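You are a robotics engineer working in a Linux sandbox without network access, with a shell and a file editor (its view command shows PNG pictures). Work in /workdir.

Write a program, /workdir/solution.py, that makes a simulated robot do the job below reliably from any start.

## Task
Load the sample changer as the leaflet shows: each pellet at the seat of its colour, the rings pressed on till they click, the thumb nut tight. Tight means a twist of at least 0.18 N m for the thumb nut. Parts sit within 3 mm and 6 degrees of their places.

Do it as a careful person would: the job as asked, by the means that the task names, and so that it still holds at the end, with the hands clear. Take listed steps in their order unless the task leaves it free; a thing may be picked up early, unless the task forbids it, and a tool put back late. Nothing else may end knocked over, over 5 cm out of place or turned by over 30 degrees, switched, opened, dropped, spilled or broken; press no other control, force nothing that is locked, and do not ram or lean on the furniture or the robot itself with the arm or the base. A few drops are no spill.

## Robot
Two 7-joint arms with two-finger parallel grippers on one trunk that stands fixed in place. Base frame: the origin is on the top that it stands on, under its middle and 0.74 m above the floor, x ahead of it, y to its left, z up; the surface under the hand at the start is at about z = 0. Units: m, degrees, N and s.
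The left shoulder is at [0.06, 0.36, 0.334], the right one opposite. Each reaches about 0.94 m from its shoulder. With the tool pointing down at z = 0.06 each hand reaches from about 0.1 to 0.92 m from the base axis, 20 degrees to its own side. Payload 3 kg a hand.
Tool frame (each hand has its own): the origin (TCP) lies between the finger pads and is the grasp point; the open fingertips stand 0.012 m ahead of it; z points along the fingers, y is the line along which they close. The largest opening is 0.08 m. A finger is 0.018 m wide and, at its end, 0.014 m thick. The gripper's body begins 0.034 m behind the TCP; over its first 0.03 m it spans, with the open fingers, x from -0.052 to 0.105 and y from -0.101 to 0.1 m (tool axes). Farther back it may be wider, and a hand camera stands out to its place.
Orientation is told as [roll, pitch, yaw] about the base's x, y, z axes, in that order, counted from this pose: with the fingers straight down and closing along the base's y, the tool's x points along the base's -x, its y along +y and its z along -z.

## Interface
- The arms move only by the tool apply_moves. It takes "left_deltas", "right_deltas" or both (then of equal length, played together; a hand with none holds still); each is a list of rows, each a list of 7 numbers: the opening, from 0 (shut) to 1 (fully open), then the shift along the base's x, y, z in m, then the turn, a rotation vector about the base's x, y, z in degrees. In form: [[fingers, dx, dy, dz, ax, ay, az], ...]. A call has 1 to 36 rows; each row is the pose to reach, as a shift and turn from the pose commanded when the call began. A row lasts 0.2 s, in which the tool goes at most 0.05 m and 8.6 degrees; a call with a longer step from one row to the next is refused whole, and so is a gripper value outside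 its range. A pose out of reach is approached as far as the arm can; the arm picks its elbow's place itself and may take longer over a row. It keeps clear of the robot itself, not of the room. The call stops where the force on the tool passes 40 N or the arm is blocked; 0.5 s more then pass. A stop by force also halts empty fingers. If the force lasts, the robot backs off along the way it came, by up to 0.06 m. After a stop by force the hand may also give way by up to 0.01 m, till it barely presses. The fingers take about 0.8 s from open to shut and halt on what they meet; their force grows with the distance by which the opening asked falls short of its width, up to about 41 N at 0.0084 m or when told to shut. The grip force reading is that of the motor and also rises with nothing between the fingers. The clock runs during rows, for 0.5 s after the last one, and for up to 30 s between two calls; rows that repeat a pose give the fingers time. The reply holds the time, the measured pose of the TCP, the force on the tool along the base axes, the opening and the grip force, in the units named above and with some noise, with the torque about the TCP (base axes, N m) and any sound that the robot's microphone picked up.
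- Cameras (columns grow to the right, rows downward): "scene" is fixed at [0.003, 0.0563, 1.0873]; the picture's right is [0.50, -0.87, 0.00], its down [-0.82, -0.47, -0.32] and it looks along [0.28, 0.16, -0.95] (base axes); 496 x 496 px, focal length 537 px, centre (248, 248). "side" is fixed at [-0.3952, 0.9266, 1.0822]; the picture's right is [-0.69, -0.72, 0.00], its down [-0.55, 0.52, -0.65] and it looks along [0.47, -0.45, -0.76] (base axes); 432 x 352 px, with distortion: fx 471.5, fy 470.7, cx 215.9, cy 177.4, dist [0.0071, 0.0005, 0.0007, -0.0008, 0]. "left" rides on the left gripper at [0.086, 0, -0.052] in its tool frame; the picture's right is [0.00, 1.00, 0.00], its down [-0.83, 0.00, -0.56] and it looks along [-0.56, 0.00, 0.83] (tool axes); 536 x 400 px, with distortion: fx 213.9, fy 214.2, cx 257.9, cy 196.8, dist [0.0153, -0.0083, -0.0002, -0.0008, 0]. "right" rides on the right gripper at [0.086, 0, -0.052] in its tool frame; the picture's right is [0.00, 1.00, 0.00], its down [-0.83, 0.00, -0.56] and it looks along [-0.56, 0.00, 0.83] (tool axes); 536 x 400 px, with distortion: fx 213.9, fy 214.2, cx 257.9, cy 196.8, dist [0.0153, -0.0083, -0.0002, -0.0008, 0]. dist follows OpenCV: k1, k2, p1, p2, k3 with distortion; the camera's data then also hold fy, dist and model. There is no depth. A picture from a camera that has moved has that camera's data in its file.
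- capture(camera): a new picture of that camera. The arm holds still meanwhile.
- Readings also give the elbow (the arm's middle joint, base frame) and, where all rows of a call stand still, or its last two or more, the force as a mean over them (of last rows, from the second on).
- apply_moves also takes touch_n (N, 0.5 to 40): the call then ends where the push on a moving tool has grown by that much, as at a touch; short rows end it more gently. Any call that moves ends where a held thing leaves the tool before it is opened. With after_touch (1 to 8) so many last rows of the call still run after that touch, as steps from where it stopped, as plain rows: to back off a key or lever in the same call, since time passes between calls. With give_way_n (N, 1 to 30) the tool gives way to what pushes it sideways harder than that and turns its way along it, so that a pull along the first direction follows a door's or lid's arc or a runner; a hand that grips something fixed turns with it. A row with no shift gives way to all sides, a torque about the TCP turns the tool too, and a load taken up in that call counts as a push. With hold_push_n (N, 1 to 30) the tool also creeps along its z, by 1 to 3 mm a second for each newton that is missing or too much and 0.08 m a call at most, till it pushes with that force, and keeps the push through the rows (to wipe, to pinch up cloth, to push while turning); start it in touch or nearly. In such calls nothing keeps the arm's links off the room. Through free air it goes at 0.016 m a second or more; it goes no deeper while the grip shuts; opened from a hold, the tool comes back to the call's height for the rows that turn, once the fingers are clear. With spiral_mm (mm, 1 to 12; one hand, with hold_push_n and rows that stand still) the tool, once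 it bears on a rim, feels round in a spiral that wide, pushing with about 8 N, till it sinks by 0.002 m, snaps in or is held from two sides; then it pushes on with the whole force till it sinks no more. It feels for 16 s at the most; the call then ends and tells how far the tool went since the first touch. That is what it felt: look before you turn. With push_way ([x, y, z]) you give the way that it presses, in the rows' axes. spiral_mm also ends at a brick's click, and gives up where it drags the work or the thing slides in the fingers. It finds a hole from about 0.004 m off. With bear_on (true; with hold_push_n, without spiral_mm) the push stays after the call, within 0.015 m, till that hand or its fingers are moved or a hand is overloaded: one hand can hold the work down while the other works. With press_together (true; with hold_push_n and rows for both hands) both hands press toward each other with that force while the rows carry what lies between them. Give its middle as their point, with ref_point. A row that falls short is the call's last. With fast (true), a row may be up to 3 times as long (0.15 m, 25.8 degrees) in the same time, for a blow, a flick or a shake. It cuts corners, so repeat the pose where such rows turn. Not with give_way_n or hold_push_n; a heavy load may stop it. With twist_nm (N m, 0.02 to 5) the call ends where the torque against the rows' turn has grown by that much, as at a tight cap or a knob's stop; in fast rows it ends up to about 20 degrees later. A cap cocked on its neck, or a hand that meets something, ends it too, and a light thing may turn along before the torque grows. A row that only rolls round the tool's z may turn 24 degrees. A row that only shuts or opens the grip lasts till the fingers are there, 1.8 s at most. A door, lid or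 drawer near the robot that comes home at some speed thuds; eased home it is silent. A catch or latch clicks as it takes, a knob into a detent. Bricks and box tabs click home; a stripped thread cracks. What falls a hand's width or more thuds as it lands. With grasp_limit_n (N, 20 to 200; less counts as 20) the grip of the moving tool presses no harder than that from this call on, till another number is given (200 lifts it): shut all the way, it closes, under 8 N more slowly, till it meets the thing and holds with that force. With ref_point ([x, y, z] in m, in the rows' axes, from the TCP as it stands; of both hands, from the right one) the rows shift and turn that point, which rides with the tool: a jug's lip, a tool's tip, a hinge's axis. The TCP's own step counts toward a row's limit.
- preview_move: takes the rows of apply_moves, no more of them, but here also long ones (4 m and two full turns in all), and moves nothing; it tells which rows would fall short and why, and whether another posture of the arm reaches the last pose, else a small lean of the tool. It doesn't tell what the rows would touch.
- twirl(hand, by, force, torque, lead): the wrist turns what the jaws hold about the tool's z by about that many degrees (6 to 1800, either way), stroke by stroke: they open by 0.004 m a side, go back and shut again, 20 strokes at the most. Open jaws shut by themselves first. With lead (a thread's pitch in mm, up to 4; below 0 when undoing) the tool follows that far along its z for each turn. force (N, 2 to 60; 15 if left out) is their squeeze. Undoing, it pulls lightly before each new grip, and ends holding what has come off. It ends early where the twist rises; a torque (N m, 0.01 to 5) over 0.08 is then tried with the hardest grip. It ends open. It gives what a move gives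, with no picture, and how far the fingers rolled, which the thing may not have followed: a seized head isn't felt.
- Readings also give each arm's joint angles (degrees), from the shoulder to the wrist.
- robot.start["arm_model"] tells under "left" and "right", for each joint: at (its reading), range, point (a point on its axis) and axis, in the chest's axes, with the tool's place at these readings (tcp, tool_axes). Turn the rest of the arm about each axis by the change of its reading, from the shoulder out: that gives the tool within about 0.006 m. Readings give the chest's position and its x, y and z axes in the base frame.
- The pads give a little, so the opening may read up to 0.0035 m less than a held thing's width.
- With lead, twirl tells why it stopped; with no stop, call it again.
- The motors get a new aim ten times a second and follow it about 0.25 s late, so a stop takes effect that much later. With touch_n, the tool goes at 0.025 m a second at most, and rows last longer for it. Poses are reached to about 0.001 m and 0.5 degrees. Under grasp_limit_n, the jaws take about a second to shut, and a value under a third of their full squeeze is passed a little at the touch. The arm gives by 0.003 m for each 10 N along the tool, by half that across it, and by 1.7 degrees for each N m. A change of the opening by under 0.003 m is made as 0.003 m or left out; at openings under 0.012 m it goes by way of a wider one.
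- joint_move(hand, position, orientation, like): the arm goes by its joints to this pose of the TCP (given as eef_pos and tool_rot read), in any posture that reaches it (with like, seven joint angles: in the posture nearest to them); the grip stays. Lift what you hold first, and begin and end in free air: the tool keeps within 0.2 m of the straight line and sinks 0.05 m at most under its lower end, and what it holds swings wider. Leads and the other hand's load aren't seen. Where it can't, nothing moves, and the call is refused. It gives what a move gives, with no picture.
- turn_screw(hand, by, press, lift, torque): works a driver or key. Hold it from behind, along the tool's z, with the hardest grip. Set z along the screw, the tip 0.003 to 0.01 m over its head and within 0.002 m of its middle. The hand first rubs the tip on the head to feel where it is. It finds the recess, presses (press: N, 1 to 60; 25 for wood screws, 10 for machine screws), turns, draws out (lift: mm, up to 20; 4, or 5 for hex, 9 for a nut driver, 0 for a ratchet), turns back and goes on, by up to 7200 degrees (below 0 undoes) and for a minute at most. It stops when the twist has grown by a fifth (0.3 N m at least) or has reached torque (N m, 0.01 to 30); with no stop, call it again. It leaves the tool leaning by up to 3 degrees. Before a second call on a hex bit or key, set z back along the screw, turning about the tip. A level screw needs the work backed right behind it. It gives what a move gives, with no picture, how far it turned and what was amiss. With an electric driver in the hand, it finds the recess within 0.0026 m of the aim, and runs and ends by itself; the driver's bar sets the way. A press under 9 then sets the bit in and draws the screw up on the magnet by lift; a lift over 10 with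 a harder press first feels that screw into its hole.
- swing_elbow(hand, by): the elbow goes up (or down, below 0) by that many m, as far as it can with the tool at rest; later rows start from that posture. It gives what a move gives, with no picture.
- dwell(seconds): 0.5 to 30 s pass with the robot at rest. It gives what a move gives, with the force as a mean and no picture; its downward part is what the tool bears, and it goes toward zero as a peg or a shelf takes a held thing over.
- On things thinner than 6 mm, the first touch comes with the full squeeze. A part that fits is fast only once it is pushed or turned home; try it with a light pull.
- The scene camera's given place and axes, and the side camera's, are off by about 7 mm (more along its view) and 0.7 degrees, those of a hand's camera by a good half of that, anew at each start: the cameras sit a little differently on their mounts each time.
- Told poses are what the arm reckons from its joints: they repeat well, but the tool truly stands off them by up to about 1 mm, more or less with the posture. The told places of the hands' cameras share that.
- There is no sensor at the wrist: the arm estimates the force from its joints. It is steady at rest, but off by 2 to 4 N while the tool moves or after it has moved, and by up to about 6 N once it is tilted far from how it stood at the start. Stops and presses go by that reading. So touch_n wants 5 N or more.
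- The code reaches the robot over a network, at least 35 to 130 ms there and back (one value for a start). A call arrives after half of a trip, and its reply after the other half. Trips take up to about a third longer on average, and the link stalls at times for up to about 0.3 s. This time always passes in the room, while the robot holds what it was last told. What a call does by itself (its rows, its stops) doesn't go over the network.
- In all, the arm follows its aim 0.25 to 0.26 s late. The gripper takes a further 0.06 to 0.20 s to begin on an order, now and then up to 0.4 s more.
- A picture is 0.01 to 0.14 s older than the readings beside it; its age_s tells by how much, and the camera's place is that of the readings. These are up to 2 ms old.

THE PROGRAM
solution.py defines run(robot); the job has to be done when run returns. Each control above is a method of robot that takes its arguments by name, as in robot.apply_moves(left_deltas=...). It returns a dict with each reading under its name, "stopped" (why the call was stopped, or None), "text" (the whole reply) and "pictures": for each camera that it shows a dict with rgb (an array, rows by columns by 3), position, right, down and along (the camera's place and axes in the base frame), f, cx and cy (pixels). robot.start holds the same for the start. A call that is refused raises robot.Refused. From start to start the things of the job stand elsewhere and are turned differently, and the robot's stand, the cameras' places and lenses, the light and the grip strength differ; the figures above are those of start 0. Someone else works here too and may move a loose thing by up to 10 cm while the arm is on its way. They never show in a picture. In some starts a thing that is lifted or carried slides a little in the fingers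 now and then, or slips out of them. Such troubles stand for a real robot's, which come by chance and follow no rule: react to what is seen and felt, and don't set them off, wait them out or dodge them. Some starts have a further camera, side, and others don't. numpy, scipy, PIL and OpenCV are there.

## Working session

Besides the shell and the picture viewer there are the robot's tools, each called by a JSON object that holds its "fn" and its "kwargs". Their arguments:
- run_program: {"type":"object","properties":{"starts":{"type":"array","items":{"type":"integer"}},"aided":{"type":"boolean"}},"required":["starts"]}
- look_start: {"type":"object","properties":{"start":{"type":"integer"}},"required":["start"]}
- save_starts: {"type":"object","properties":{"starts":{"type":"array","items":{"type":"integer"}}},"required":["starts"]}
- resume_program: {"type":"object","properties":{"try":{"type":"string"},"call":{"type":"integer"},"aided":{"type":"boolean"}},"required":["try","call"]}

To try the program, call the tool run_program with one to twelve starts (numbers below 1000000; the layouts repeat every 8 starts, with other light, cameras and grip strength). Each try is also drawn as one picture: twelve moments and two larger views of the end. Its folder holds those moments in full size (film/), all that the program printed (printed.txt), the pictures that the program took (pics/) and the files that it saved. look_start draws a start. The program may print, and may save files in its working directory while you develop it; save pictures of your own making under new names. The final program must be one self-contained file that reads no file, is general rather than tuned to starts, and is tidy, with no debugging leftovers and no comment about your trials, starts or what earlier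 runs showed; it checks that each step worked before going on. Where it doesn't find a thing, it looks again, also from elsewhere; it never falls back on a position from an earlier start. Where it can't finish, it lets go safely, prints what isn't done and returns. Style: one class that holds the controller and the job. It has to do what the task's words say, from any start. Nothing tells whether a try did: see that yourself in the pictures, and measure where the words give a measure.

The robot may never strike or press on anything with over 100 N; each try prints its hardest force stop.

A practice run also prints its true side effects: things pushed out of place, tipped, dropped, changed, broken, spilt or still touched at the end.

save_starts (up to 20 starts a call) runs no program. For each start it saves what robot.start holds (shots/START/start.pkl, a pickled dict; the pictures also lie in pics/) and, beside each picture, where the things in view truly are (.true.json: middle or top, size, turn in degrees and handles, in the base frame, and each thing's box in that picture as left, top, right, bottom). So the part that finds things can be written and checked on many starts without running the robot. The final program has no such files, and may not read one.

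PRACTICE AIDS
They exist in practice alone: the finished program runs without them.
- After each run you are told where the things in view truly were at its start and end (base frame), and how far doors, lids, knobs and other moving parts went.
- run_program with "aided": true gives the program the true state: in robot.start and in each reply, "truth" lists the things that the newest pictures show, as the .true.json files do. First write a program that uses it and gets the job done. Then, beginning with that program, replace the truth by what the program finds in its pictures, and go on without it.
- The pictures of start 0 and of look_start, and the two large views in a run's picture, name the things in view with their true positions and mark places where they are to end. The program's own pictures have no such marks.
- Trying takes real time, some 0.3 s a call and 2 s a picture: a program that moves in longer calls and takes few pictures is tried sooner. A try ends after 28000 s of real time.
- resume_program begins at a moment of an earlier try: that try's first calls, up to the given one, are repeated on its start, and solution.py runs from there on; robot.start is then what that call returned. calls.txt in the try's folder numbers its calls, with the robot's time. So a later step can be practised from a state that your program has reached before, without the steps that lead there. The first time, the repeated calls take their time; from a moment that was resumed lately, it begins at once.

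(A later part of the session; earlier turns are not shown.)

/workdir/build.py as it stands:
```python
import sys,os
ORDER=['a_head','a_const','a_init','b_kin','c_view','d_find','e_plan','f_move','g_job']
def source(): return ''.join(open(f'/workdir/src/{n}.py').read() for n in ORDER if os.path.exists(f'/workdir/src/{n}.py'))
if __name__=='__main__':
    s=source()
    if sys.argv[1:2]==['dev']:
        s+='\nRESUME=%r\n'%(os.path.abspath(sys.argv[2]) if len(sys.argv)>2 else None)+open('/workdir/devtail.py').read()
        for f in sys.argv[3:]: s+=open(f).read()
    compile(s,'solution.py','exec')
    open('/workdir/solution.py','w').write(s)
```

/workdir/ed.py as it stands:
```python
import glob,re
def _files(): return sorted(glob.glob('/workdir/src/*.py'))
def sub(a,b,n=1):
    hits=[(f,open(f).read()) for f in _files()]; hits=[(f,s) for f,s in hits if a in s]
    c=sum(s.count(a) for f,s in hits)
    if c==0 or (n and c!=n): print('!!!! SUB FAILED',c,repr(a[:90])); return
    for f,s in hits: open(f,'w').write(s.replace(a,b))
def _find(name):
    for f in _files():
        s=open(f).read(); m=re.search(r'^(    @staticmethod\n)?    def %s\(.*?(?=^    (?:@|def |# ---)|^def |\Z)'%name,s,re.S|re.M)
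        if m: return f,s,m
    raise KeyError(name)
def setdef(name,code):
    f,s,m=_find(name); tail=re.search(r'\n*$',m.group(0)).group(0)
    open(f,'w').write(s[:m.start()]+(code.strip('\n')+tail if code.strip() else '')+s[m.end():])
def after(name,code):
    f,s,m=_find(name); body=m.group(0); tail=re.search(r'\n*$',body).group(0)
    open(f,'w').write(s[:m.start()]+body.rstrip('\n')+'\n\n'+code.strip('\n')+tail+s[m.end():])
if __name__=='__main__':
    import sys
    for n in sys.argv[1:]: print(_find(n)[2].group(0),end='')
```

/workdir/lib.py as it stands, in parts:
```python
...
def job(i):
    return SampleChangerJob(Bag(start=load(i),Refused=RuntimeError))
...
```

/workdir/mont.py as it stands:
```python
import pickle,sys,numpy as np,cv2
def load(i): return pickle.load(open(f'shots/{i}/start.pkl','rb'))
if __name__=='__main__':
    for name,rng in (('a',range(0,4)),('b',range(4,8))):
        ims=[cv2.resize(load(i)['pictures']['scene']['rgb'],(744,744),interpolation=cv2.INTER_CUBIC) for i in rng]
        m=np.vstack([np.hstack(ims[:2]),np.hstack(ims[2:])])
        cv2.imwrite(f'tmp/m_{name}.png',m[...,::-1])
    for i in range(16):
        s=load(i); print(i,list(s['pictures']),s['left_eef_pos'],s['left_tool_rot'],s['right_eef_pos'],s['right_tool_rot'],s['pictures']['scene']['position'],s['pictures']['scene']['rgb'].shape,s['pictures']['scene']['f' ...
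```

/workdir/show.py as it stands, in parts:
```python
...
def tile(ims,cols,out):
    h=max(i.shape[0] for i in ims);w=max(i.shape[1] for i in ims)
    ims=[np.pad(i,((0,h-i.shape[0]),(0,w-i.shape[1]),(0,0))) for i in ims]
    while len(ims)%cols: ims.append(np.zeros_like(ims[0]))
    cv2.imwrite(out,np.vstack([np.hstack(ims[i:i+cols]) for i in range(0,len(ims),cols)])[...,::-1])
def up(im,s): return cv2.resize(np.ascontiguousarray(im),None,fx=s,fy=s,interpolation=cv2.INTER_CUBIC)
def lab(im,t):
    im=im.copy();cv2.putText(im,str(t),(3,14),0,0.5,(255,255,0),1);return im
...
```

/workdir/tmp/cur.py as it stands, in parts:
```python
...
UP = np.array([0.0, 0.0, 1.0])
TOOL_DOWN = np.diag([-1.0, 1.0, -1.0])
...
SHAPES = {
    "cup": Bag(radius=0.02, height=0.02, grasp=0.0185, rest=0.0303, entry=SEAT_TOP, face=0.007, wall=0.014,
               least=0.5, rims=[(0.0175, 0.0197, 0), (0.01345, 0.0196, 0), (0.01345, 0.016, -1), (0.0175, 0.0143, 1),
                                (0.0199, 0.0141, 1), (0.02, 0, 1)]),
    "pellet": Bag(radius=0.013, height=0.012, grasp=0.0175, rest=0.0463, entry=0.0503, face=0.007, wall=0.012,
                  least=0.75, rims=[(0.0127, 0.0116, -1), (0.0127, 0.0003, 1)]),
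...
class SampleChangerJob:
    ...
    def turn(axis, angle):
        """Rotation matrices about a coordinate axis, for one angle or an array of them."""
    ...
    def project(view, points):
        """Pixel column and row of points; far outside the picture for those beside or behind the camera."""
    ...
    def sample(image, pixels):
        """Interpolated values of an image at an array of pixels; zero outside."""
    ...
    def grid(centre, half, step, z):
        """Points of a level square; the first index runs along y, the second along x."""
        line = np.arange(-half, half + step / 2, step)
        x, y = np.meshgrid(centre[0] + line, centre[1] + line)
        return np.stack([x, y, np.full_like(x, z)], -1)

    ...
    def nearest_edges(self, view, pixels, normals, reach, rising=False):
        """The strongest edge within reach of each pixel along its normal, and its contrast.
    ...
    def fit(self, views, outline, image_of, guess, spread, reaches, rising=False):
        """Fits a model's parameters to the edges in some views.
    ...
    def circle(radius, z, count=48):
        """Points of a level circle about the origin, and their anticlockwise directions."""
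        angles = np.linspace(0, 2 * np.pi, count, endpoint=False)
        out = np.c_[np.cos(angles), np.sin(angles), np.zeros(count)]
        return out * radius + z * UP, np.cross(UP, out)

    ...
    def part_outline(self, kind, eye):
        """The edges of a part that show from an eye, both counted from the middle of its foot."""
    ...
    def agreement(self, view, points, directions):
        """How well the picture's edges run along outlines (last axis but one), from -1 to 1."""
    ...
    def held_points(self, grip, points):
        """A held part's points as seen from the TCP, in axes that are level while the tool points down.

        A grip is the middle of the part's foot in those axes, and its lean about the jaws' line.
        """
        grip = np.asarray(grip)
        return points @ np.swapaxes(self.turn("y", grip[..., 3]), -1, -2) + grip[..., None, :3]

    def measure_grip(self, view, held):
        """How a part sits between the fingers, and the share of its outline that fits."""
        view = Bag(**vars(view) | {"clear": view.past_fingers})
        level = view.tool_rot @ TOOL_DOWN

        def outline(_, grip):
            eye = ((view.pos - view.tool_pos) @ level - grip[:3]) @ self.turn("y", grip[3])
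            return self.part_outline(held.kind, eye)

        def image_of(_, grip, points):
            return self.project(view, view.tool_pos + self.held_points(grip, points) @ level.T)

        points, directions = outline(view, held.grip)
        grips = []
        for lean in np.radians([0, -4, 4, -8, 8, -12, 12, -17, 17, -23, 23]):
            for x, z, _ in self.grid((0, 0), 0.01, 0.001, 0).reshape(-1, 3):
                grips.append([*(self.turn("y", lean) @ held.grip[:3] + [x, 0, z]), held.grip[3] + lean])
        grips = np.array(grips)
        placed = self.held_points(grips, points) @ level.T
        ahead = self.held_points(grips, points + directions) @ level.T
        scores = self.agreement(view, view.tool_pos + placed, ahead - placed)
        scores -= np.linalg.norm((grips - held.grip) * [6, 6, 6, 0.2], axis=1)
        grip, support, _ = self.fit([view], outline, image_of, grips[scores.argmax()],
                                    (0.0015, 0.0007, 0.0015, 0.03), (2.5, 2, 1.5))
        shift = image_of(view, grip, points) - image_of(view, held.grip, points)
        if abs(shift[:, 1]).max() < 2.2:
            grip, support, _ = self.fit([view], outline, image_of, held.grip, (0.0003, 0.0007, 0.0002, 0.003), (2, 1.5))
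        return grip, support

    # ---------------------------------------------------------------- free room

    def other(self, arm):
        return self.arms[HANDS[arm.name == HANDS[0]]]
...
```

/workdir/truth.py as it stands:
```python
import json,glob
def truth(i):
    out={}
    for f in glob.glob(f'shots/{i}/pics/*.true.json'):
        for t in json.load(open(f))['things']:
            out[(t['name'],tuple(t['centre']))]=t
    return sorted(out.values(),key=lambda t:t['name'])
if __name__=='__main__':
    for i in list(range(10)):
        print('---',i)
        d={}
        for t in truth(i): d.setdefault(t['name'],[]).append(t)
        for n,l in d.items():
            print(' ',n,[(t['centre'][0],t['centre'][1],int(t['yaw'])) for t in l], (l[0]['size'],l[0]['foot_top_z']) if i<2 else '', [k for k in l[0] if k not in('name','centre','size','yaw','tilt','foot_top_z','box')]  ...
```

```bash
cd /workdir; cat > t_grip.py <<'E'
from lib import *
G=pickle.load(open('tmp/grips.pkl','rb'));J=job(2)
def outl(g,v,grip):
    level=v.tool_rot@TOOL_DOWN
    eye=((v.pos-v.tool_pos)@level-grip[:3])@J.turn('y',grip[3])
    P,_=J.part_outline(g.held.kind,eye);return J.project(v,v.tool_pos+J.held_points(grip,P)@level.T)
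def pic(g,v,grip,sc=3,dots=True):
    im=up(np.clip(255*(v.image.clip(0)/255)**.6,0,255).astype(np.uint8),sc)
    if dots:
      for x in outl(g,v,grip): cv2.circle(im,tuple(int(a) for a in((x+.5)*sc-.5)*16),10,(255,0,0),-1,cv2.LINE_AA,4)
    return im[45*sc:155*sc,35*sc:165*sc].copy()
if __name__=='__main__':
  if len(sys.argv)>1:
    ims=[]
    for a in sys.argv[1:]:
        g=[g for g in G if '%s:%d'%(g.run,g.n)==a][0]
        ims+=[lab(pic(g,g.ref,g.held.grip),a),pic(g,g.view,g.held.grip)]
    tile(ims,4,'tmp/a.png')
  else:
    for g in G:
        grip,s=J.measure_grip(g.view,g.held);d=(grip-g.held.grip)*[1e3,1e3,1e3,57.3]
        if max(abs(d[[0,2]]))>.7 or abs(d[3])>1.5 or s<.36: print('%s:%d'%(g.run,g.n),g.held.kind,'%.0f'%np.degrees(g.held.grip[3]),d.round(1),'%.2f'%s)
E
python t_grip.py
```

```text
4:543 nut 0 [-1.1  0.1 -2.3  0.3] 0.91
5:153 cup 15 [ 2.2 -0.6 -2.2 -0.4] 0.66
5:221 cup 30 [ 3.4 -0.4 -2.4 -1.2] 0.47
11:191 cup 0 [ 2.4 -0.1 -3.7 -1.7] 0.64
11:259 pellet 0 [ 2.1  0.  -2.2  3.6] 0.57
8:154 cup 15 [-0.  -0.   1.1 -0.2] 0.95
8:615 ring 0 [ 1.6  0.1 -0.8 -2.5] 0.60
8:623 ring 0 [ 1.6  0.1 -0.8 -2.5] 0.61
8:631 ring 0 [ 1.6  0.1 -0.8 -2.5] 0.60
103:384 ring -45 [ 2.   0.2 -0.1 -4.5] 0.70
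103:387 ring -45 [ 1.9  0.3 -0.1 -4.4] 0.59
104:85 cup 0 [ 1.1  0.2 -3.1  0.2] 0.68
104:163 cup -45 [-1.6  0.   1.7 -1. ] 0.57
104:189 cup 15 [ 0.2  0.1 -1.  -0.4] 0.86
104:544 nut 0 [ 1.7  0.  -2.9  4. ] 0.95
105:517 cover 0 [-0.  -0.1 -0.   0. ] 0.36
105:566 nut -45 [-3.   0.   2.8 -0.2] 0.86
105:588 nut 0 [-0.   0.4  0.8  0.5] 0.87
107:414 ring 30 [ 2.   0.  -3.5  5.2] 0.81
107:417 ring 30 [ 1.3  0.  -3.   4.9] 0.89
109:147 cup -45 [-1.1  0.1  0.  -1. ] 0.54
```

```bash
cd /workdir; rm -f tmp/a.png; python t_grip.py 4:543 5:153 5:221 11:191 11:259 104:85 104:544 105:566 103:384 8:615
```

```text
(no output)
```

View /workdir/tmp/a.png

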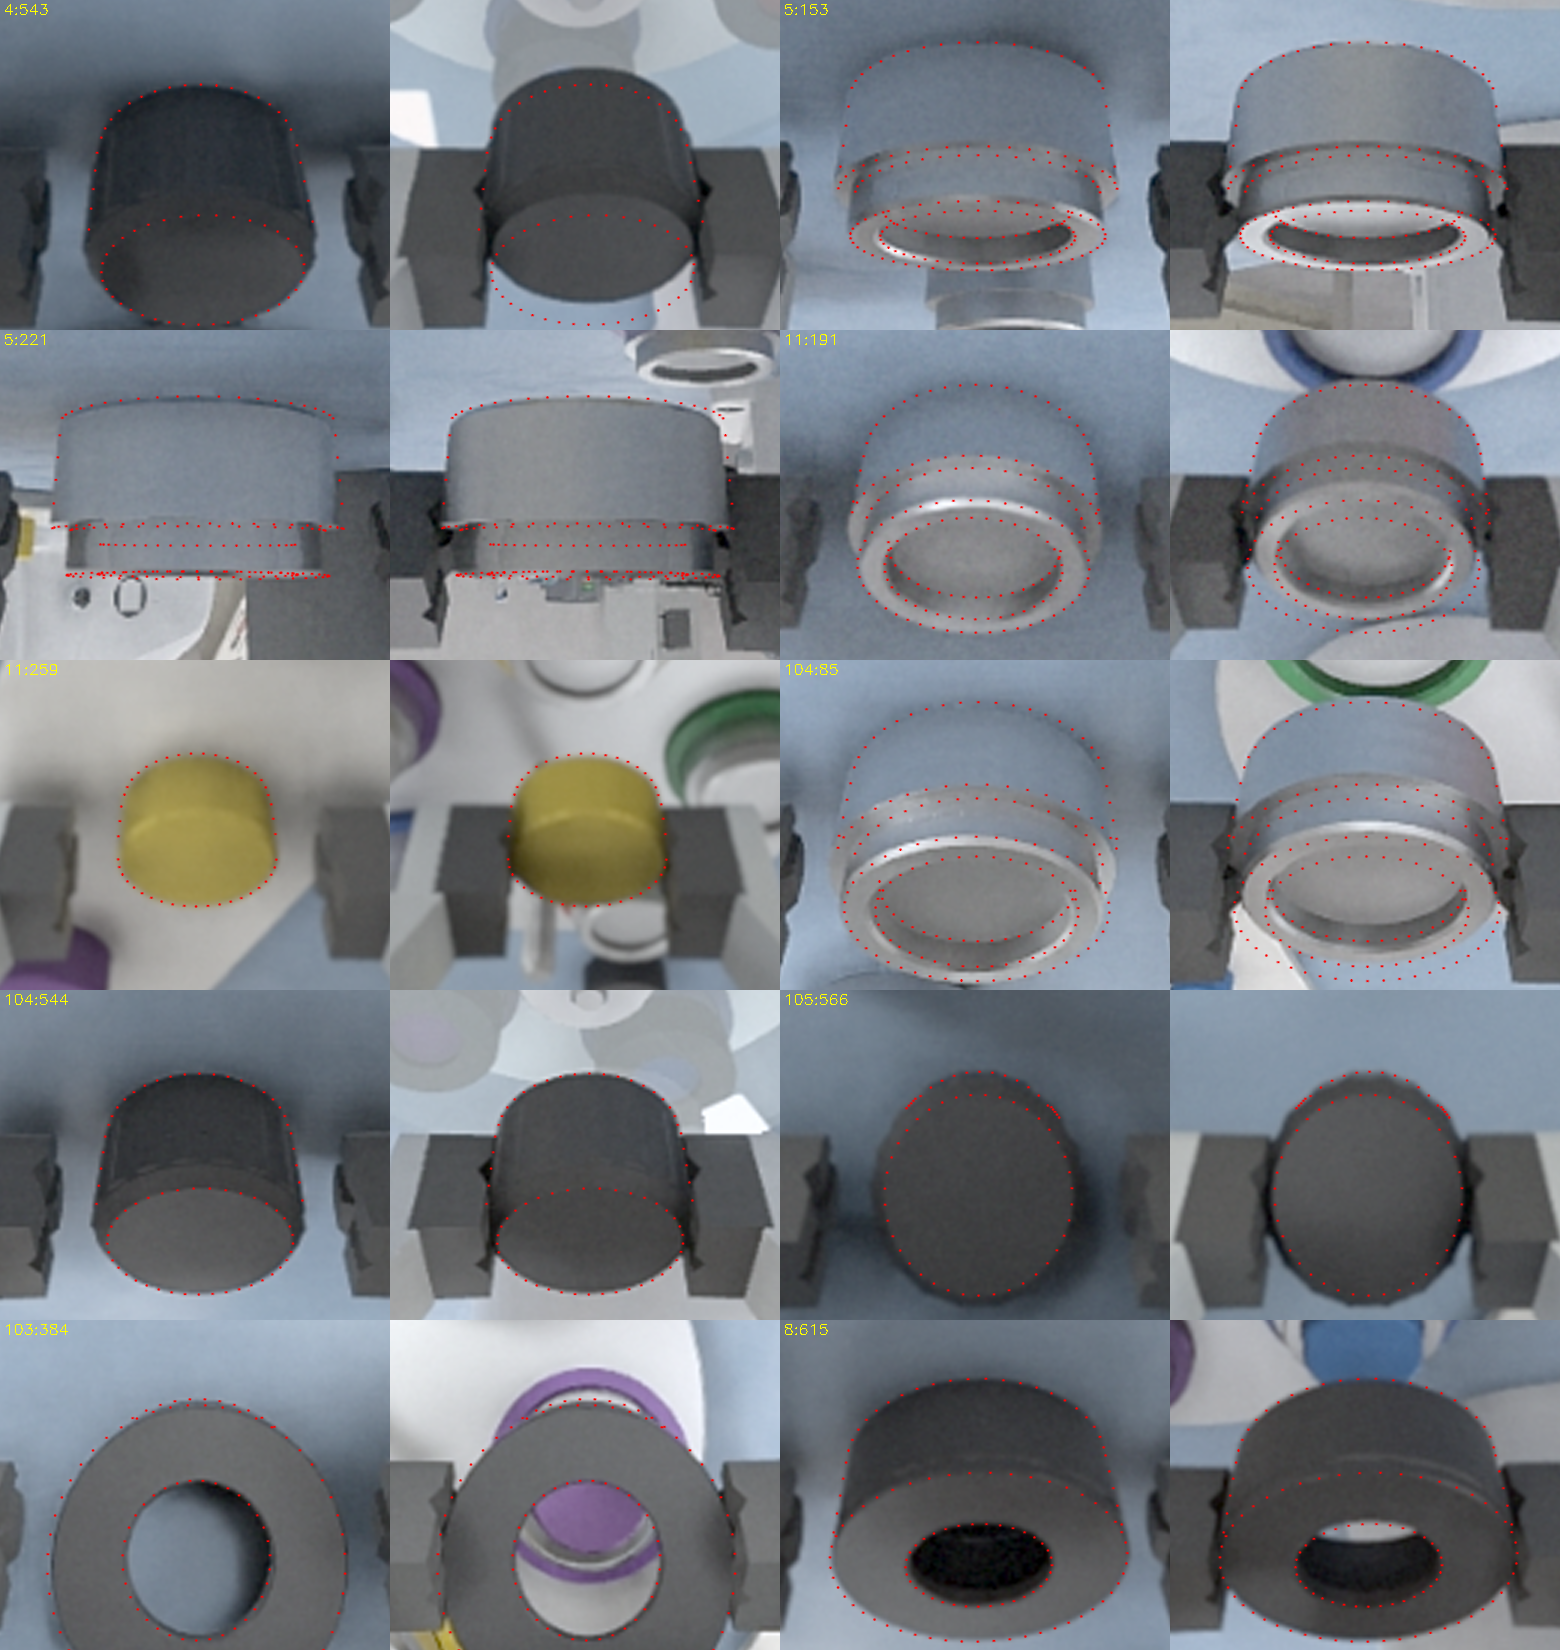

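```bash
cd /workdir; rm -f tmp/a.png; cat > t15.py <<'E'
from t_grip import *
ims=[]
for a,d in (('104:85',[-.0003,0,-.0029,0]),('11:191',[0,0,-.003,0]),('4:543',[0,0,-.003,0])):
    g=[g for g in G if '%s:%d'%(g.run,g.n)==a][0]
    print(a,g.held.grip);print('\n'.join(l[:150] for l in g.log[:5]))
    ims+=[lab(pic(g,g.view,g.held.grip,5,False),a),pic(g,g.view,g.held.grip+d,5)]
tile(ims,2,'tmp/a.png')
E
python t15.py
```

```text
104:85 [ 0.0005 -0.     -0.0186  0.    ]
   #86 t140 r2.4 apply l n1 g0.00 d[ -1.7  -1.9 -22.4] {'touch_n': 8} -> [275.7 202.3  71.3] [ 0.   0.  74.8] F[ 1.8 -0.2 -0.3] w0.0384  
   #87 t141 r2.3 apply l n4 g0.00 d[ -0.1  -0.2 -11.7] {'touch_n': 8} -> [275.  201.7  59.9] [ 0.   0.  74.8] F[ 1.9 -1.1 -1.4] w0.0384  
   #88 t143 r3.7 apply l n10 g0.00 d[  0.    0.  -11.9] {'touch_n': 8} -> [276.2 201.6  55.4] [ 0.   0.  74.8] F[ 1.5 -1.3 -0.2] w0.0384 STOP stopped 
   #89 t152 r16.7 apply l n1 g0.00 d[0. 0. 0.] {'hold_push_n': 10, 'spiral_mm': 3, 'push_way': [0, 0, -1]} -> [275.8 203.8  50.7] [-0.3 -0.5 76. ] F[ 
   #90 t152 r1.6 apply l n1 g0.60 d[0. 0. 0.]  -> [275.7 203.8  50.6] [-0.3 -0.5 76. ] F[ 1.  -1.7  0.3] w0.0483  
11:191 [-0.      0.     -0.0182  0.    ]
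   #192 t311 r1.8 apply r n1 g0.00 d[  2.6  -1.4 -20.6] {'touch_n': 8} -> [296.4 243.2  72.6] [ -0.1   2.7 147.5] F[-1.9  2.  -0.2] w0.0387  
   #193 t312 r1.5 apply r n4 g0.00 d[  0.5   0.2 -11.8] {'touch_n': 8} -> [297.2 244.2  60.8] [ -0.1   2.6 147.4] F[-1.9  1.1 -0.2] w0.0387  
   #194 t315 r2.9 apply r n10 g0.00 d[  0.    0.  -11.7] {'touch_n': 8} -> [296.7 244.5  55.5] [ -0.3   2.8 147.4] F[-2.   0.2  1.5] w0.0387 STOP stop
   #195 t321 r8.1 apply r n1 g0.00 d[0. 0. 0.] {'hold_push_n': 10, 'spiral_mm': 3, 'push_way': [0, 0, -1]} -> [295.7 244.5  54.3] [ -0.8   2.6 147.7] 
   #196 t322 r1.1 apply r n1 g0.60 d[0. 0. 0.]  -> [295.8 244.6  54.3] [ -0.8   2.6 147.7] F[-1.1 -0.2 -0.2] w0.0486  
4:543 [ 0.     -0.     -0.0154  0.    ]
   #544 t777 r1.5 apply r n1 g0.00 d[ -1.4   0.3 -18.9] {'touch_n': 8} -> [347.2 239.1 123.8] [  0.2  -0.4 134.5] F[1.3 1.1 1.3] w0.0282  
   #545 t778 r1.7 apply r n4 g0.00 d[ -0.2   0.  -12. ] {'touch_n': 8} -> [347.1 239.  111.6] [  0.2  -0.4 134.6] F[-0.9  0.   2.5] w0.0282  
   #546 t780 r2.7 apply r n9 g0.00 d[ 0.   0.  -8.8] {'touch_n': 6} -> [347.2 239.1 107.4] [  0.2  -0.3 134.5] F[ 0.7 -0.6  1.7] w0.0282 STOP stopped 
   #547 t786 r12.8 apply r n29 g0.00 d[0. 0. 0.] {'hold_push_n': 5, 'ref_point': [0.00046956460693287533, -0.0006880382005489717, -0.0]} -> [348.4 237
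   #548 t788 r1.8 apply r n1 g0.47 d[0. 0. 0.]  -> [348.3 237.6 106.7] [  0.1  -0.4 -37.4] F[-1.7  0.6  2. ] w0.0381  
```

View /workdir/tmp/a.png

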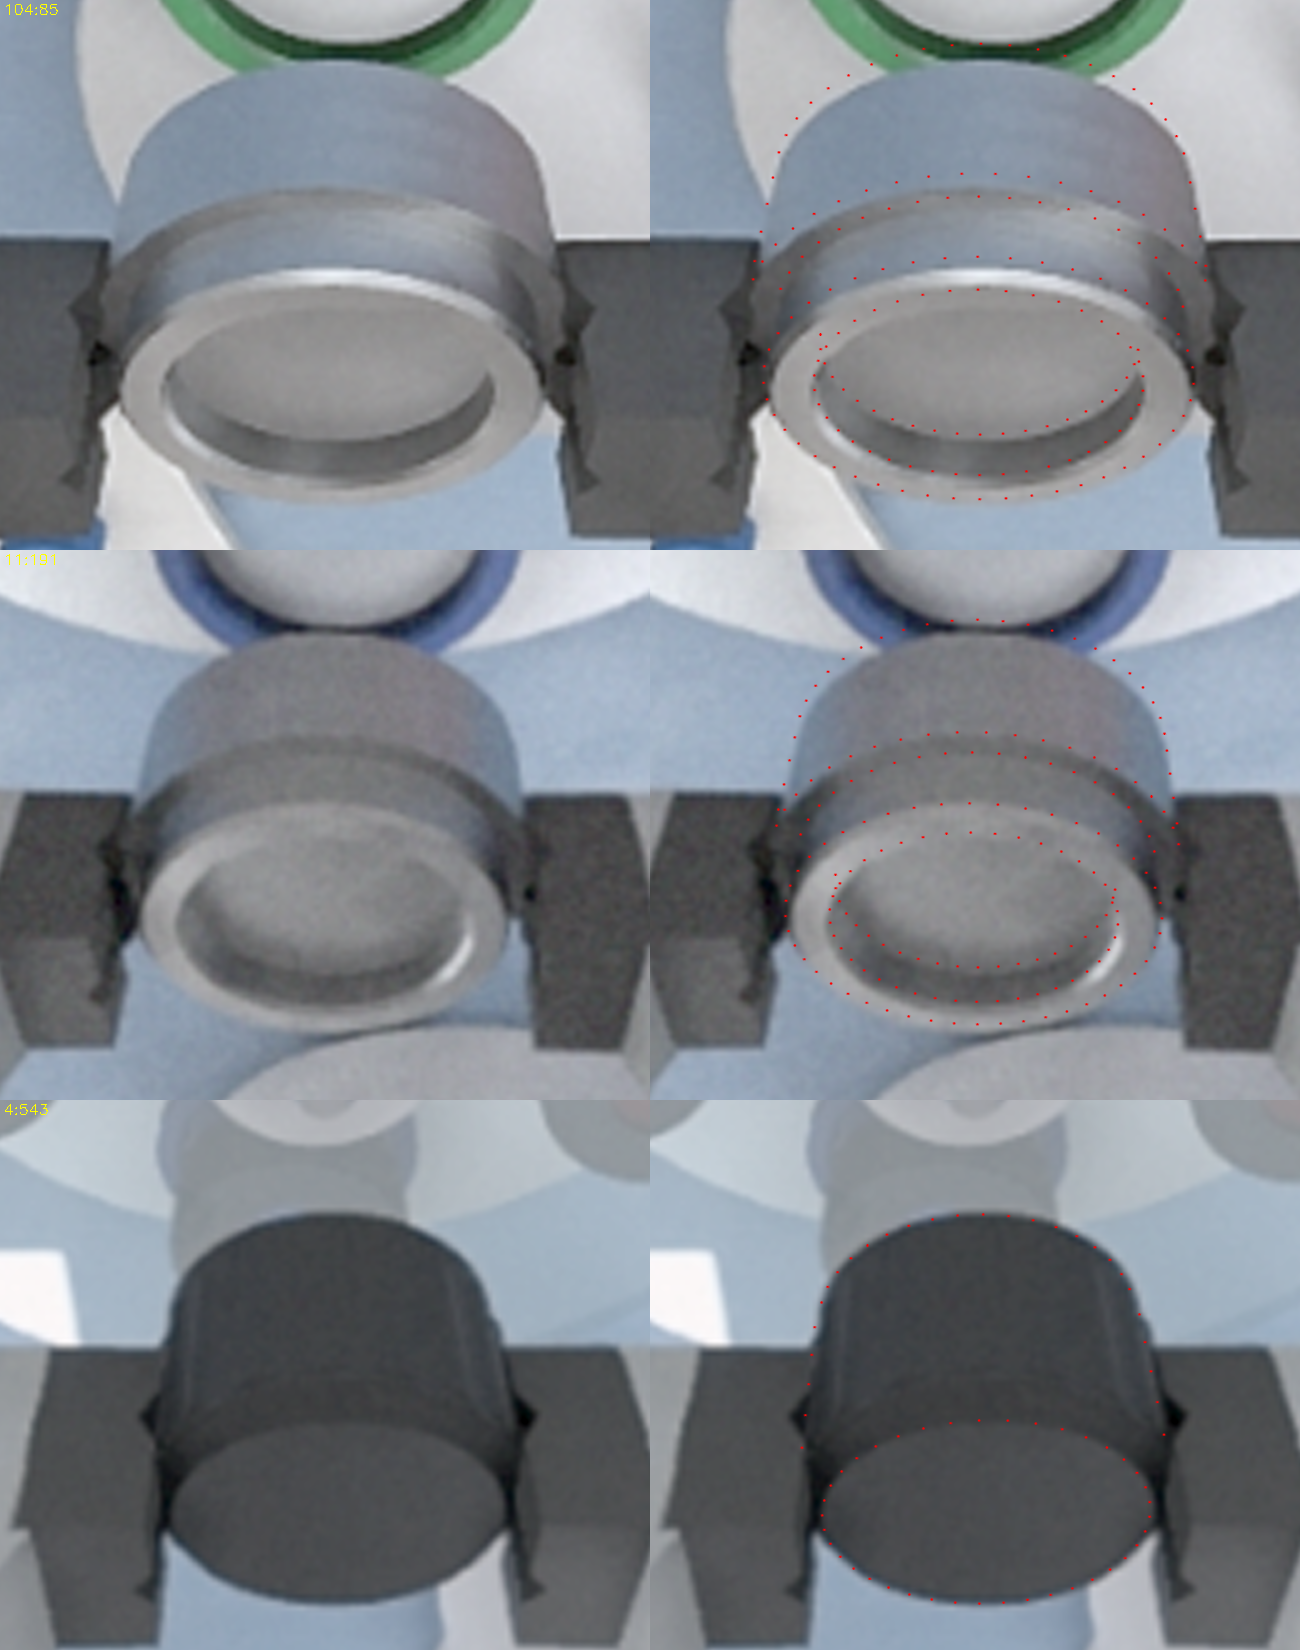

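```bash
cd /workdir; rm -f tmp/a.png; cat > t16.py <<'E'
from t_grip import *
ims=[]
cs=[g for g in G if g.held.kind=='cup' and g.run in('103','104','105','106','107','108','109')]
sel=[g for g in cs if g.held.grip[3]==0][::5][:6]+[g for g in cs if g.held.grip[3]!=0][:6]
for g in sel: ims+=[lab(pic(g,g.view,g.held.grip,4),'%s:%d %.0f'%(g.run,g.n,np.degrees(g.held.grip[3])))]
tile(ims,3,'tmp/a.png')
E
python t16.py
```

```text
(no output)
```

View /workdir/tmp/a.png

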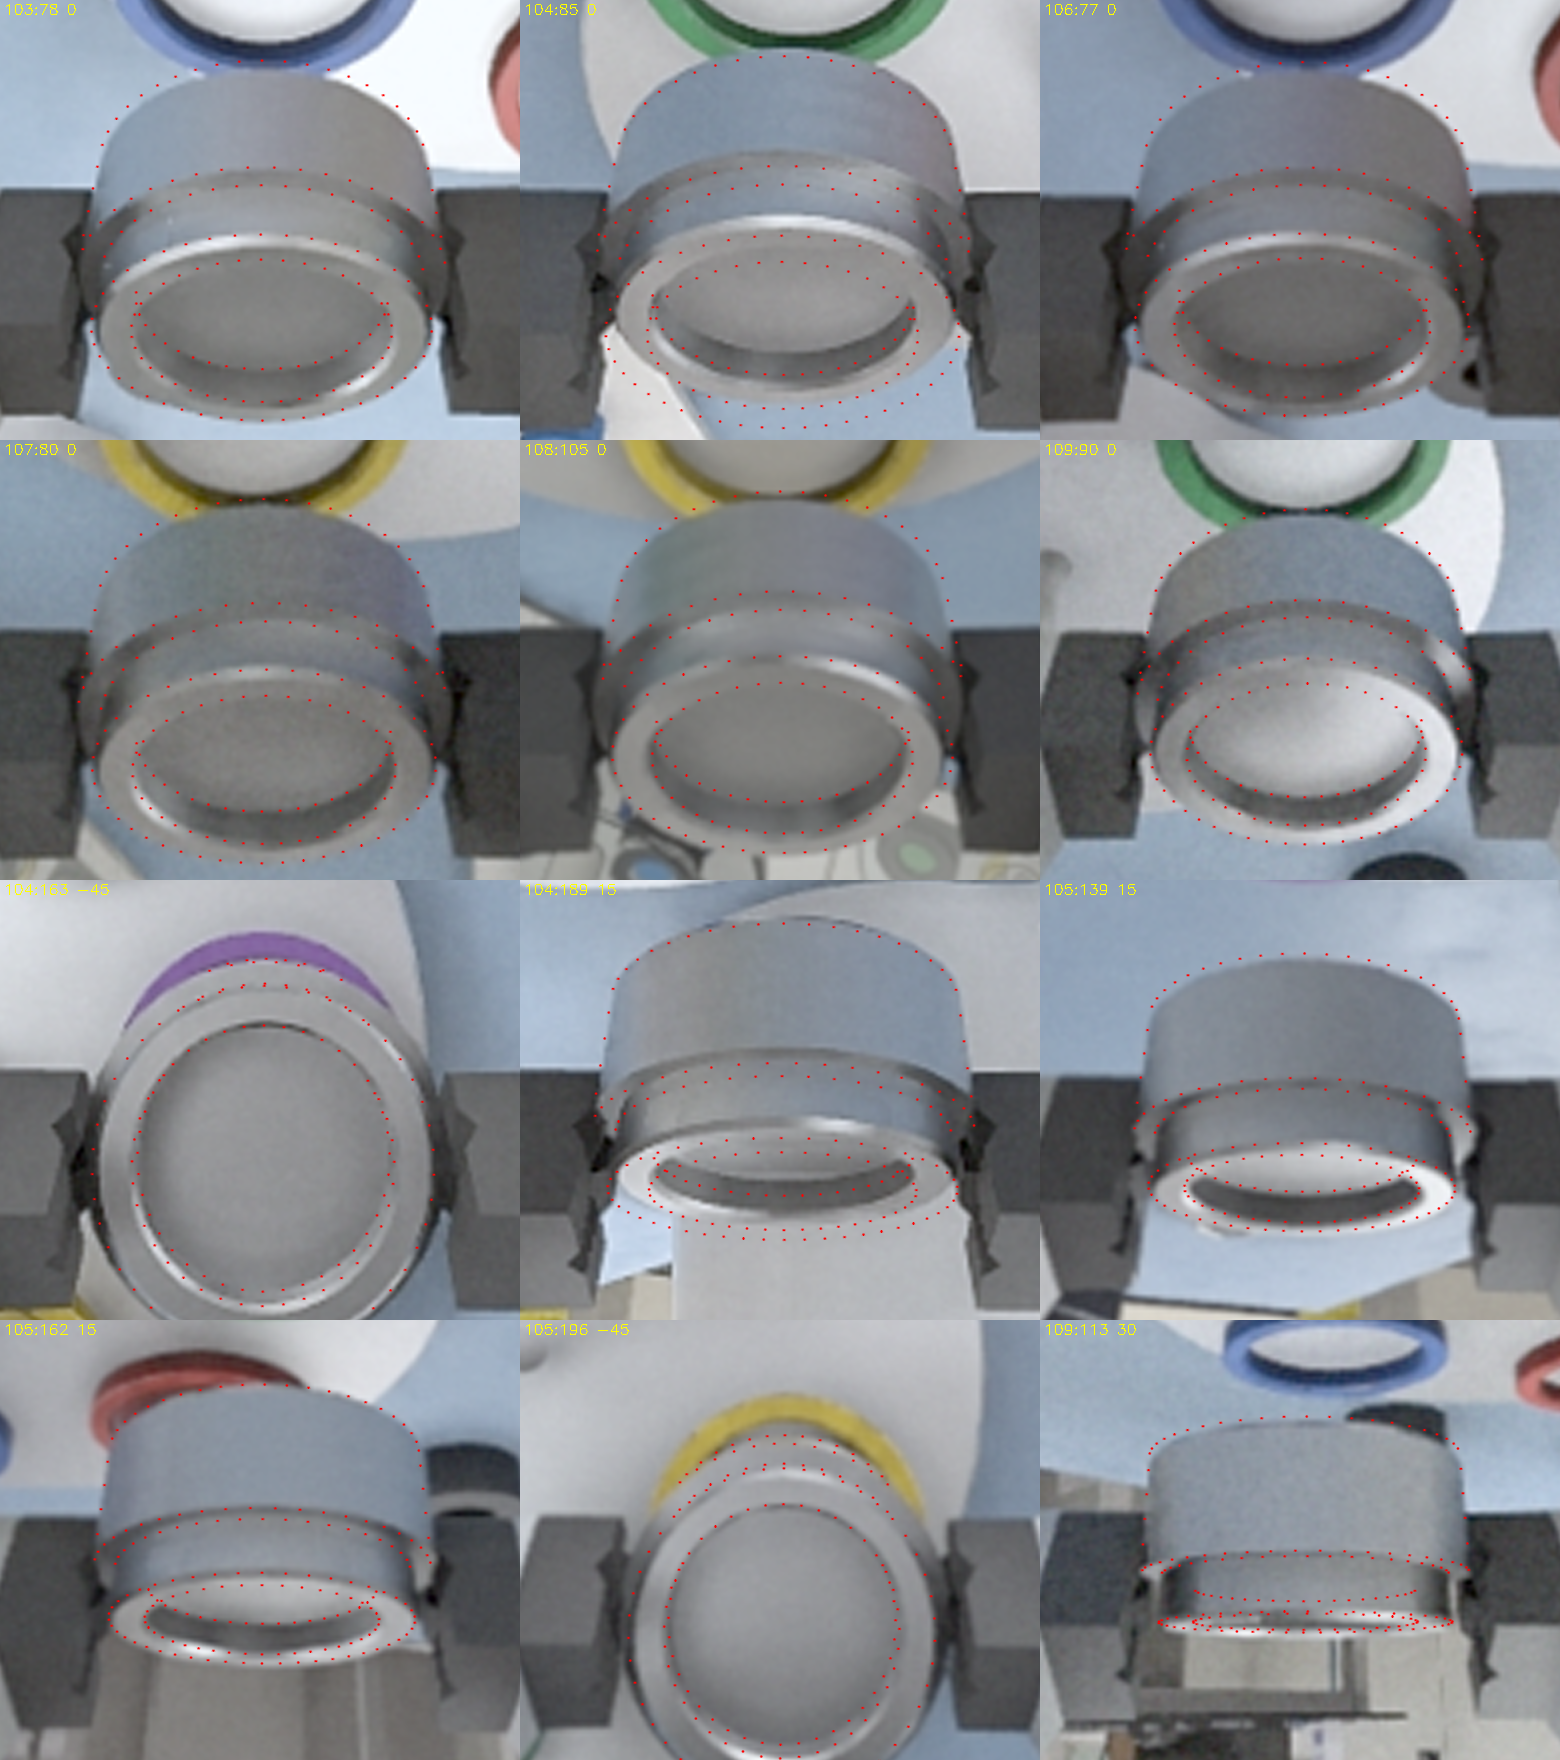

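```bash
cd /workdir; cat > t17.py <<'E'
from t_grip import *
slid={'4:543','11:191','104:85','104:189'}
for kind,sh in SHAPES.items():
  for which in('view','ref'):
    s=''
    for (r,z,side) in sh.rims:
        A=[];b=[];W=[];tot=0
        for g in G:
            if g.held.kind!=kind or '%s:%d'%(g.run,g.n) in slid or int(g.run)<100: continue
            v=getattr(g,which);v=Bag(**vars(v)|{'clear':v.past_fingers});grip=g.held.grip
            level=v.tool_rot@TOOL_DOWN;eye=((v.pos-v.tool_pos)@level-grip[:3])@J.turn('y',grip[3])
            rim,al=J.circle(r,z,60);f=(rim[:,:2]@eye[:2]-r*r)/r;m=(side*f>0)|(side==0);rim,al=rim[m],al[m]
            if not m.any(): continue
            im=lambda P:J.project(v,v.tool_pos+J.held_points(grip,P)@level.T)
            px=im(rim);t=im(rim+1e-3*al)-px;n=t[:,::-1]*[-1,1]/np.linalg.norm(t,axis=1)[:,None]
            fo,w=J.nearest_edges(v,px,n,3.5);tot+=(J.sample(v.clear,px)>.99).sum()
            A.append(np.c_[((im(rim*[1+1e-3/r,1+1e-3/r,1])-px)*n).sum(1),((im(rim+1e-3*UP)-px)*n).sum(1)]);b.append(((fo-px)*n).sum(1));W.append(w)
        A,b,W=np.vstack(A),np.concatenate(b),np.concatenate(W);m=W>.3
        o=least_squares(lambda x:np.r_[A[m]@x-b[m],x*1],[0,0],loss='cauchy',f_scale=.6)
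        s+=' | r%.2f z%.2f: %+.2f %+.2f in%.2f(%.2f)'%(r*1e3,z*1e3,*o.x,(abs(o.fun[:-2])<.8).sum()/tot,(abs(b[m])<.8).sum()/tot)
    print(kind,which,s)
E
python t17.py
```

```text
cup view  | r17.50 z19.70: +0.10 -0.01 in0.59(0.56) | r13.45 z19.60: -0.07 +0.03 in0.46(0.44) | r13.45 z16.00: +0.36 -0.15 in0.57(0.56) | r17.50 z14.30: -0.57 -0.59 in0.46(0.41) | r19.90 z14.10: -0.23 -0.06 in0.55(0.50) | r20.00 z0.00: -0.33 +0.49 in0.64(0.30)
cup ref  | r17.50 z19.70: -0.05 -0.11 in0.48(0.48) | r13.45 z19.60: -0.06 +0.08 in0.48(0.47) | r13.45 z16.00: +0.02 +0.02 in0.55(0.55) | r17.50 z14.30: -0.21 -0.33 in0.43(0.38) | r19.90 z14.10: +0.11 +0.17 in0.51(0.48) | r20.00 z0.00: -0.18 +0.78 in0.32(0.13)
pellet view  | r12.70 z11.60: -0.56 +0.40 in0.92(0.91) | r12.70 z0.30: +0.01 +0.24 in0.83(0.79)
pellet ref  | r12.70 z11.60: -0.03 -0.11 in0.88(0.86) | r12.70 z0.30: +0.11 +0.13 in0.90(0.89)
ring view  | r20.95 z16.90: -0.19 +0.09 in0.70(0.65) | r10.40 z16.90: -0.05 +0.01 in0.62(0.62) | r21.00 z0.60: -0.04 +0.09 in0.86(0.83)
ring ref  | r20.95 z16.90: +0.01 -0.07 in0.67(0.65) | r10.40 z16.90: +0.05 -0.03 in0.68(0.67) | r21.00 z0.60: -0.12 -0.14 in0.88(0.86)
spacer view  | r10.90 z34.00: -0.10 +0.08 in0.80(0.79) | r4.25 z33.40: -0.09 -0.04 in0.78(0.76) | r11.00 z0.80: -0.00 -0.29 in0.79(0.77)
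spacer ref  | r10.90 z34.00: -0.04 +0.04 in0.59(0.57) | r4.25 z33.40: -0.08 -0.09 in0.76(0.72) | r11.00 z0.80: -0.14 -0.25 in0.65(0.65)
cover view  | r15.75 z18.00: +0.23 +0.02 in0.49(0.44) | r4.50 z18.00: -0.13 -0.18 in0.81(0.65) | r15.80 z4.00: +0.17 +0.05 in0.52(0.54)
cover ref  | r15.75 z18.00: +0.12 +0.06 in0.38(0.38) | r4.50 z18.00: -0.26 -0.17 in0.64(0.57) | r15.80 z4.00: -0.05 +0.01 in0.80(0.76)
nut view  | r12.90 z19.00: -0.05 +0.00 in0.65(0.65) | r14.70 z0.50: +0.01 +0.05 in0.89(0.89)
nut ref  | r12.90 z19.00: +0.01 -0.07 in0.62(0.61) | r14.70 z0.50: +0.08 -0.02 in0.85(0.82)
```

```bash
cd /workdir; cat > e4.py <<'E'
from ed import *
sub("(0.01345, 0.016, -1), (0.0175, 0.0143, 1),\n                                (0.0199, 0.0141, 1), (0.02, 0, 1)]","(0.01345, 0.016, -1), (0.0173, 0.014, 1),\n                                (0.0199, 0.0141, 1), (0.0198, 0.0007, 1)]")
setdef('measure_grip','''    def measure_grip(self, view, held):
        """How a part sits between the fingers, and the share of its outline that fits.

        A slide along the part's axis is the likely change; any other has to fit clearly better.
        """
        view = Bag(**vars(view) | {"clear": view.past_fingers})
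        level = view.tool_rot @ TOOL_DOWN

        def outline(_, grip):
            eye = ((view.pos - view.tool_pos) @ level - grip[:3]) @ self.turn("y", grip[3])
            return self.part_outline(held.kind, eye)

        def image_of(_, grip, points):
            return self.project(view, view.tool_pos + self.held_points(grip, points) @ level.T)

        def best_of(grips, spread):
            placed = self.held_points(grips, points) @ level.T
            ahead = self.held_points(grips, points + directions) @ level.T
            scores = self.agreement(view, view.tool_pos + placed, ahead - placed)
            scores -= np.linalg.norm((grips - held.grip) * [12, 0, 12, 0.4], axis=1)
            grip, support, _ = self.fit([view], outline, image_of, grips[scores.argmax()], spread, (2, 1.5))
            return grip, support

        points, directions = outline(view, held.grip)
        down = np.r_[self.turn("y", held.grip[3]) @ -UP, 0]
        slid = best_of(held.grip + np.outer(np.arange(0, 0.009, 0.0005), down), (0.0003, 0.0007, 0.0003, 0.003))
        turned = best_of(np.array([[*(self.turn("y", lean) @ held.grip[:3] + [x, 0, z]), held.grip[3] + lean]
                                   for lean in np.radians([0, -4, 4, -8, 8, -12, 12, -17, 17, -23, 23])
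                                   for x, z, _ in self.grid((0, 0), 0.009, 0.001, 0).reshape(-1, 3)]),
                         (0.001, 0.0007, 0.001, 0.03))
        return turned if turned[1] > slid[1] + 0.22 else slid
''')
E
python e4.py; cat > t18.py <<'E'
from t_grip import *
import collections
src=build.source().replace("return turned if turned[1] > slid[1] + 0.22 else slid","return slid, turned");exec(src);J=job(2)
S=collections.defaultdict(list)
for g in G:
    (a,sa),(b,sb)=J.measure_grip(g.view,g.held);d=(a-g.held.grip)*[1e3,1e3,1e3,57.3];e=(b-g.held.grip)*[1e3,1e3,1e3,57.3]
    S[g.held.kind].append(sa)
    if max(abs(d[[0,2]]))>.45 or sb>sa+.1 or sa<.42: print('%s:%d'%(g.run,g.n),g.held.kind,'%.0f'%np.degrees(g.held.grip[3]),d.round(1),'%.2f'%sa,e.round(1),'%.2f'%sb)
for k in S: print(k,np.percentile(S[k],[0,10,50,90]).round(2))
rng=np.random.default_rng(0)
for dd in ([.002,0,0,0],[-.003,0,0,0],[0,0,0,.15],[0,0,0,-.15],[0,0,.003,0]):
    r=[]
    for g in G[::5]:
        h=Bag(kind=g.held.kind,grip=g.held.grip+dd)
        if dd[3]: h.grip[:3]=J.turn('y',dd[3])@(g.held.grip[:3]+[0,0,.008])-[0,0,.008]
        (a,sa),(b,sb)=J.measure_grip(g.view,h);c=b if sb>sa+.22 else a
        r.append([sa,sb,sb>sa+.22,*abs(c-g.held.grip)*[1e3,1e3,1e3,57.3]])
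    print(dd,np.mean(r,0).round(2))
E
python t18.py
```

```text
Traceback (most recent call last):
  File "/workdir/t18.py", line 6, in <module>
    (a,sa),(b,sb)=J.measure_grip(g.view,g.held);d=(a-g.held.grip)*[1e3,1e3,1e3,57.3];e=(b-g.held.grip)*[1e3,1e3,1e3,57.3]
    ^^^^^^
ValueError: too many values to unpack (expected 2)
```

```bash
cd /workdir; sed -i 's/exec(src);J=job(2)/exec(src);J=SampleChangerJob(Bag(start=load(2),Refused=RuntimeError))/' t18.py; python t18.py
```

```text
4:370 ring 0 [ 0.3  0.2  0.6 -0.1] 0.68 [-0.1  0.2  1.   0.6] 0.82
4:543 nut 0 [-0.1  0.1 -2.9 -0. ] 0.86 [-1.1  0.1 -2.3  0.3] 0.91
5:153 cup 15 [-0.3 -0.5 -0.5 -0.1] 0.66 [-1.1 -0.4  0.3 -0.4] 0.75
5:188 cup -45 [ 0.9 -0.2 -1.1 -0. ] 0.48 [ 0.5 -0.  -0.6 -0.7] 0.51
5:221 cup 30 [-0.2 -0.1 -0.3 -0.1] 0.42 [-2.   0.3  1.  -0.2] 0.46
5:317 pellet 15 [0.2 0.1 0.2 0. ] 0.83 [ 1.   0.1 -0.3 -0. ] 0.96
10:76 cup 0 [-0.1  0.2 -0.6 -0. ] 0.48 [-0.9  0.1 -0.2  0.6] 0.48
11:85 cup 0 [ 0.2 -0.  -0.5  0. ] 0.66 [ 1.2  0.  -1.  -0.7] 0.66
11:191 cup 0 [ 0.1 -0.  -2.5 -0. ] 0.65 [ 1.1  0.  -3.  -0.9] 0.69
6:427 ring -45 [ 0.7  0.1 -0.7 -0. ] 0.45 [ 0.9  0.  -0.7 -0.9] 0.50
9:273 pellet 0 [ 0.2  0.1 -0.3  0. ] 0.83 [ 1.1  0.1 -0.7  0.1] 0.97
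9:439 ring 0 [ 0.1 -0.1 -0.2 -0. ] 0.71 [-0.1 -0.1 -0.1 -0.6] 0.83
103:197 pellet 0 [ 0.2 -0.  -0.2  0. ] 0.77 [ 2.  -0.  -1.3 -0.4] 0.90
103:240 pellet 0 [ 0.2 -0.   0.2  0. ] 0.83 [ 0.5 -0.   0.1  0.9] 1.04
103:384 ring -45 [ 0.5  0.2 -0.2  0. ] 0.60 [ 2.   0.2 -0.1 -4.5] 0.70
103:387 ring -45 [ 0.8  0.2 -0.4  0. ] 0.60 [ 1.3  0.2 -0.8 -0.7] 0.34
103:413 ring -45 [ 0.8  0.1 -0.5  0. ] 0.62 [ 0.8  0.1 -0.4 -0.3] 0.61
104:85 cup 0 [ 0.2  0.2 -2.6  0.1] 0.69 [ 0.4  0.2 -2.7  0.6] 0.71
104:163 cup -45 [ 0.9  0.  -1.1 -0. ] 0.53 [ 0.5  0.1 -0.6 -0.7] 0.56
104:189 cup 15 [-0.4  0.2 -1.5 -0. ] 0.90 [-0.8  0.2 -1.1 -0.3] 0.98
104:325 pellet 15 [-0.1 -0.  -0.4 -0. ] 0.70 [-0.2 -0.1 -0.1 -0.4] 0.85
104:464 ring -45 [ 0.7 -0.  -0.7 -0. ] 0.57 [ 0.8  0.  -0.4 -1. ] 0.66
105:162 cup 15 [-0.2  0.1 -0.  -0.1] 0.60 [-0.7  0.2  0.3 -0.3] 0.70
105:517 cover 0 [ 0.1 -0.1 -0.3  0. ] 0.38 [-0.2 -0.1 -0.2  0.9] 0.43
105:566 nut -45 [-0. -0. -0. -0.] 0.68 [-2.7  0.   2.5 -0. ] 0.80
105:588 nut 0 [0.3 0.4 0.5 0. ] 0.83 [-0.   0.4  0.8  0.5] 0.87
107:417 ring 30 [0.1 0.1 0.1 0. ] 0.75 [ 0.7 -0.  -2.6  4.9] 0.92
108:224 pellet 0 [ 0.3 -0.4 -0.6  0. ] 1.00 [ 1.7 -0.4 -1.4 -1.1] 0.93
108:269 pellet 0 [ 0.2 -0.5 -0.3  0. ] 0.82 [ 0.8 -0.5 -0.6 -0.8] 0.93
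109:147 cup -45 [ 1.6 -0.2 -1.7 -0. ] 0.43 [-0.4 -0.  -0.6 -0.6] 0.54
109:171 cup 15 [-0.1  0.1 -0.2 -0.1] 0.65 [-0.   0.1 -0.1 -0.8] 0.78
109:430 ring 0 [ 0.3 -0.1  0.6 -0. ] 0.83 [ 0.6 -0.1  0.6 -0.8] 0.90
109:514 cover -15 [ 0.1 -0.1  0.1 -0. ] 0.72 [ 0.1 -0.1  0.5 -1.4] 1.00
cup [0.42 0.54 0.63 0.7 ]
pellet [0.7  0.83 0.97 1.  ]
ring [0.45 0.65 0.76 0.89]
spacer [0.71 0.72 0.83 0.87]
cover [0.38 0.45 0.65 0.74]
nut [0.68 0.76 0.86 0.95]
[0.002, 0, 0, 0] [0.58 0.78 0.45 1.41 0.13 0.95 0.28]
[-0.003, 0, 0, 0] [0.13 0.79 1.   0.76 0.13 0.43 0.95]
[0, 0, 0, 0.15] [0.34 0.77 0.91 0.64 0.12 0.45 1.8 ]
[0, 0, 0, -0.15] [0.34 0.77 0.88 1.18 0.13 0.62 1.93]
[0, 0, 0.003, 0] [0.77 0.79 0.03 0.38 0.13 0.25 0.17]
```

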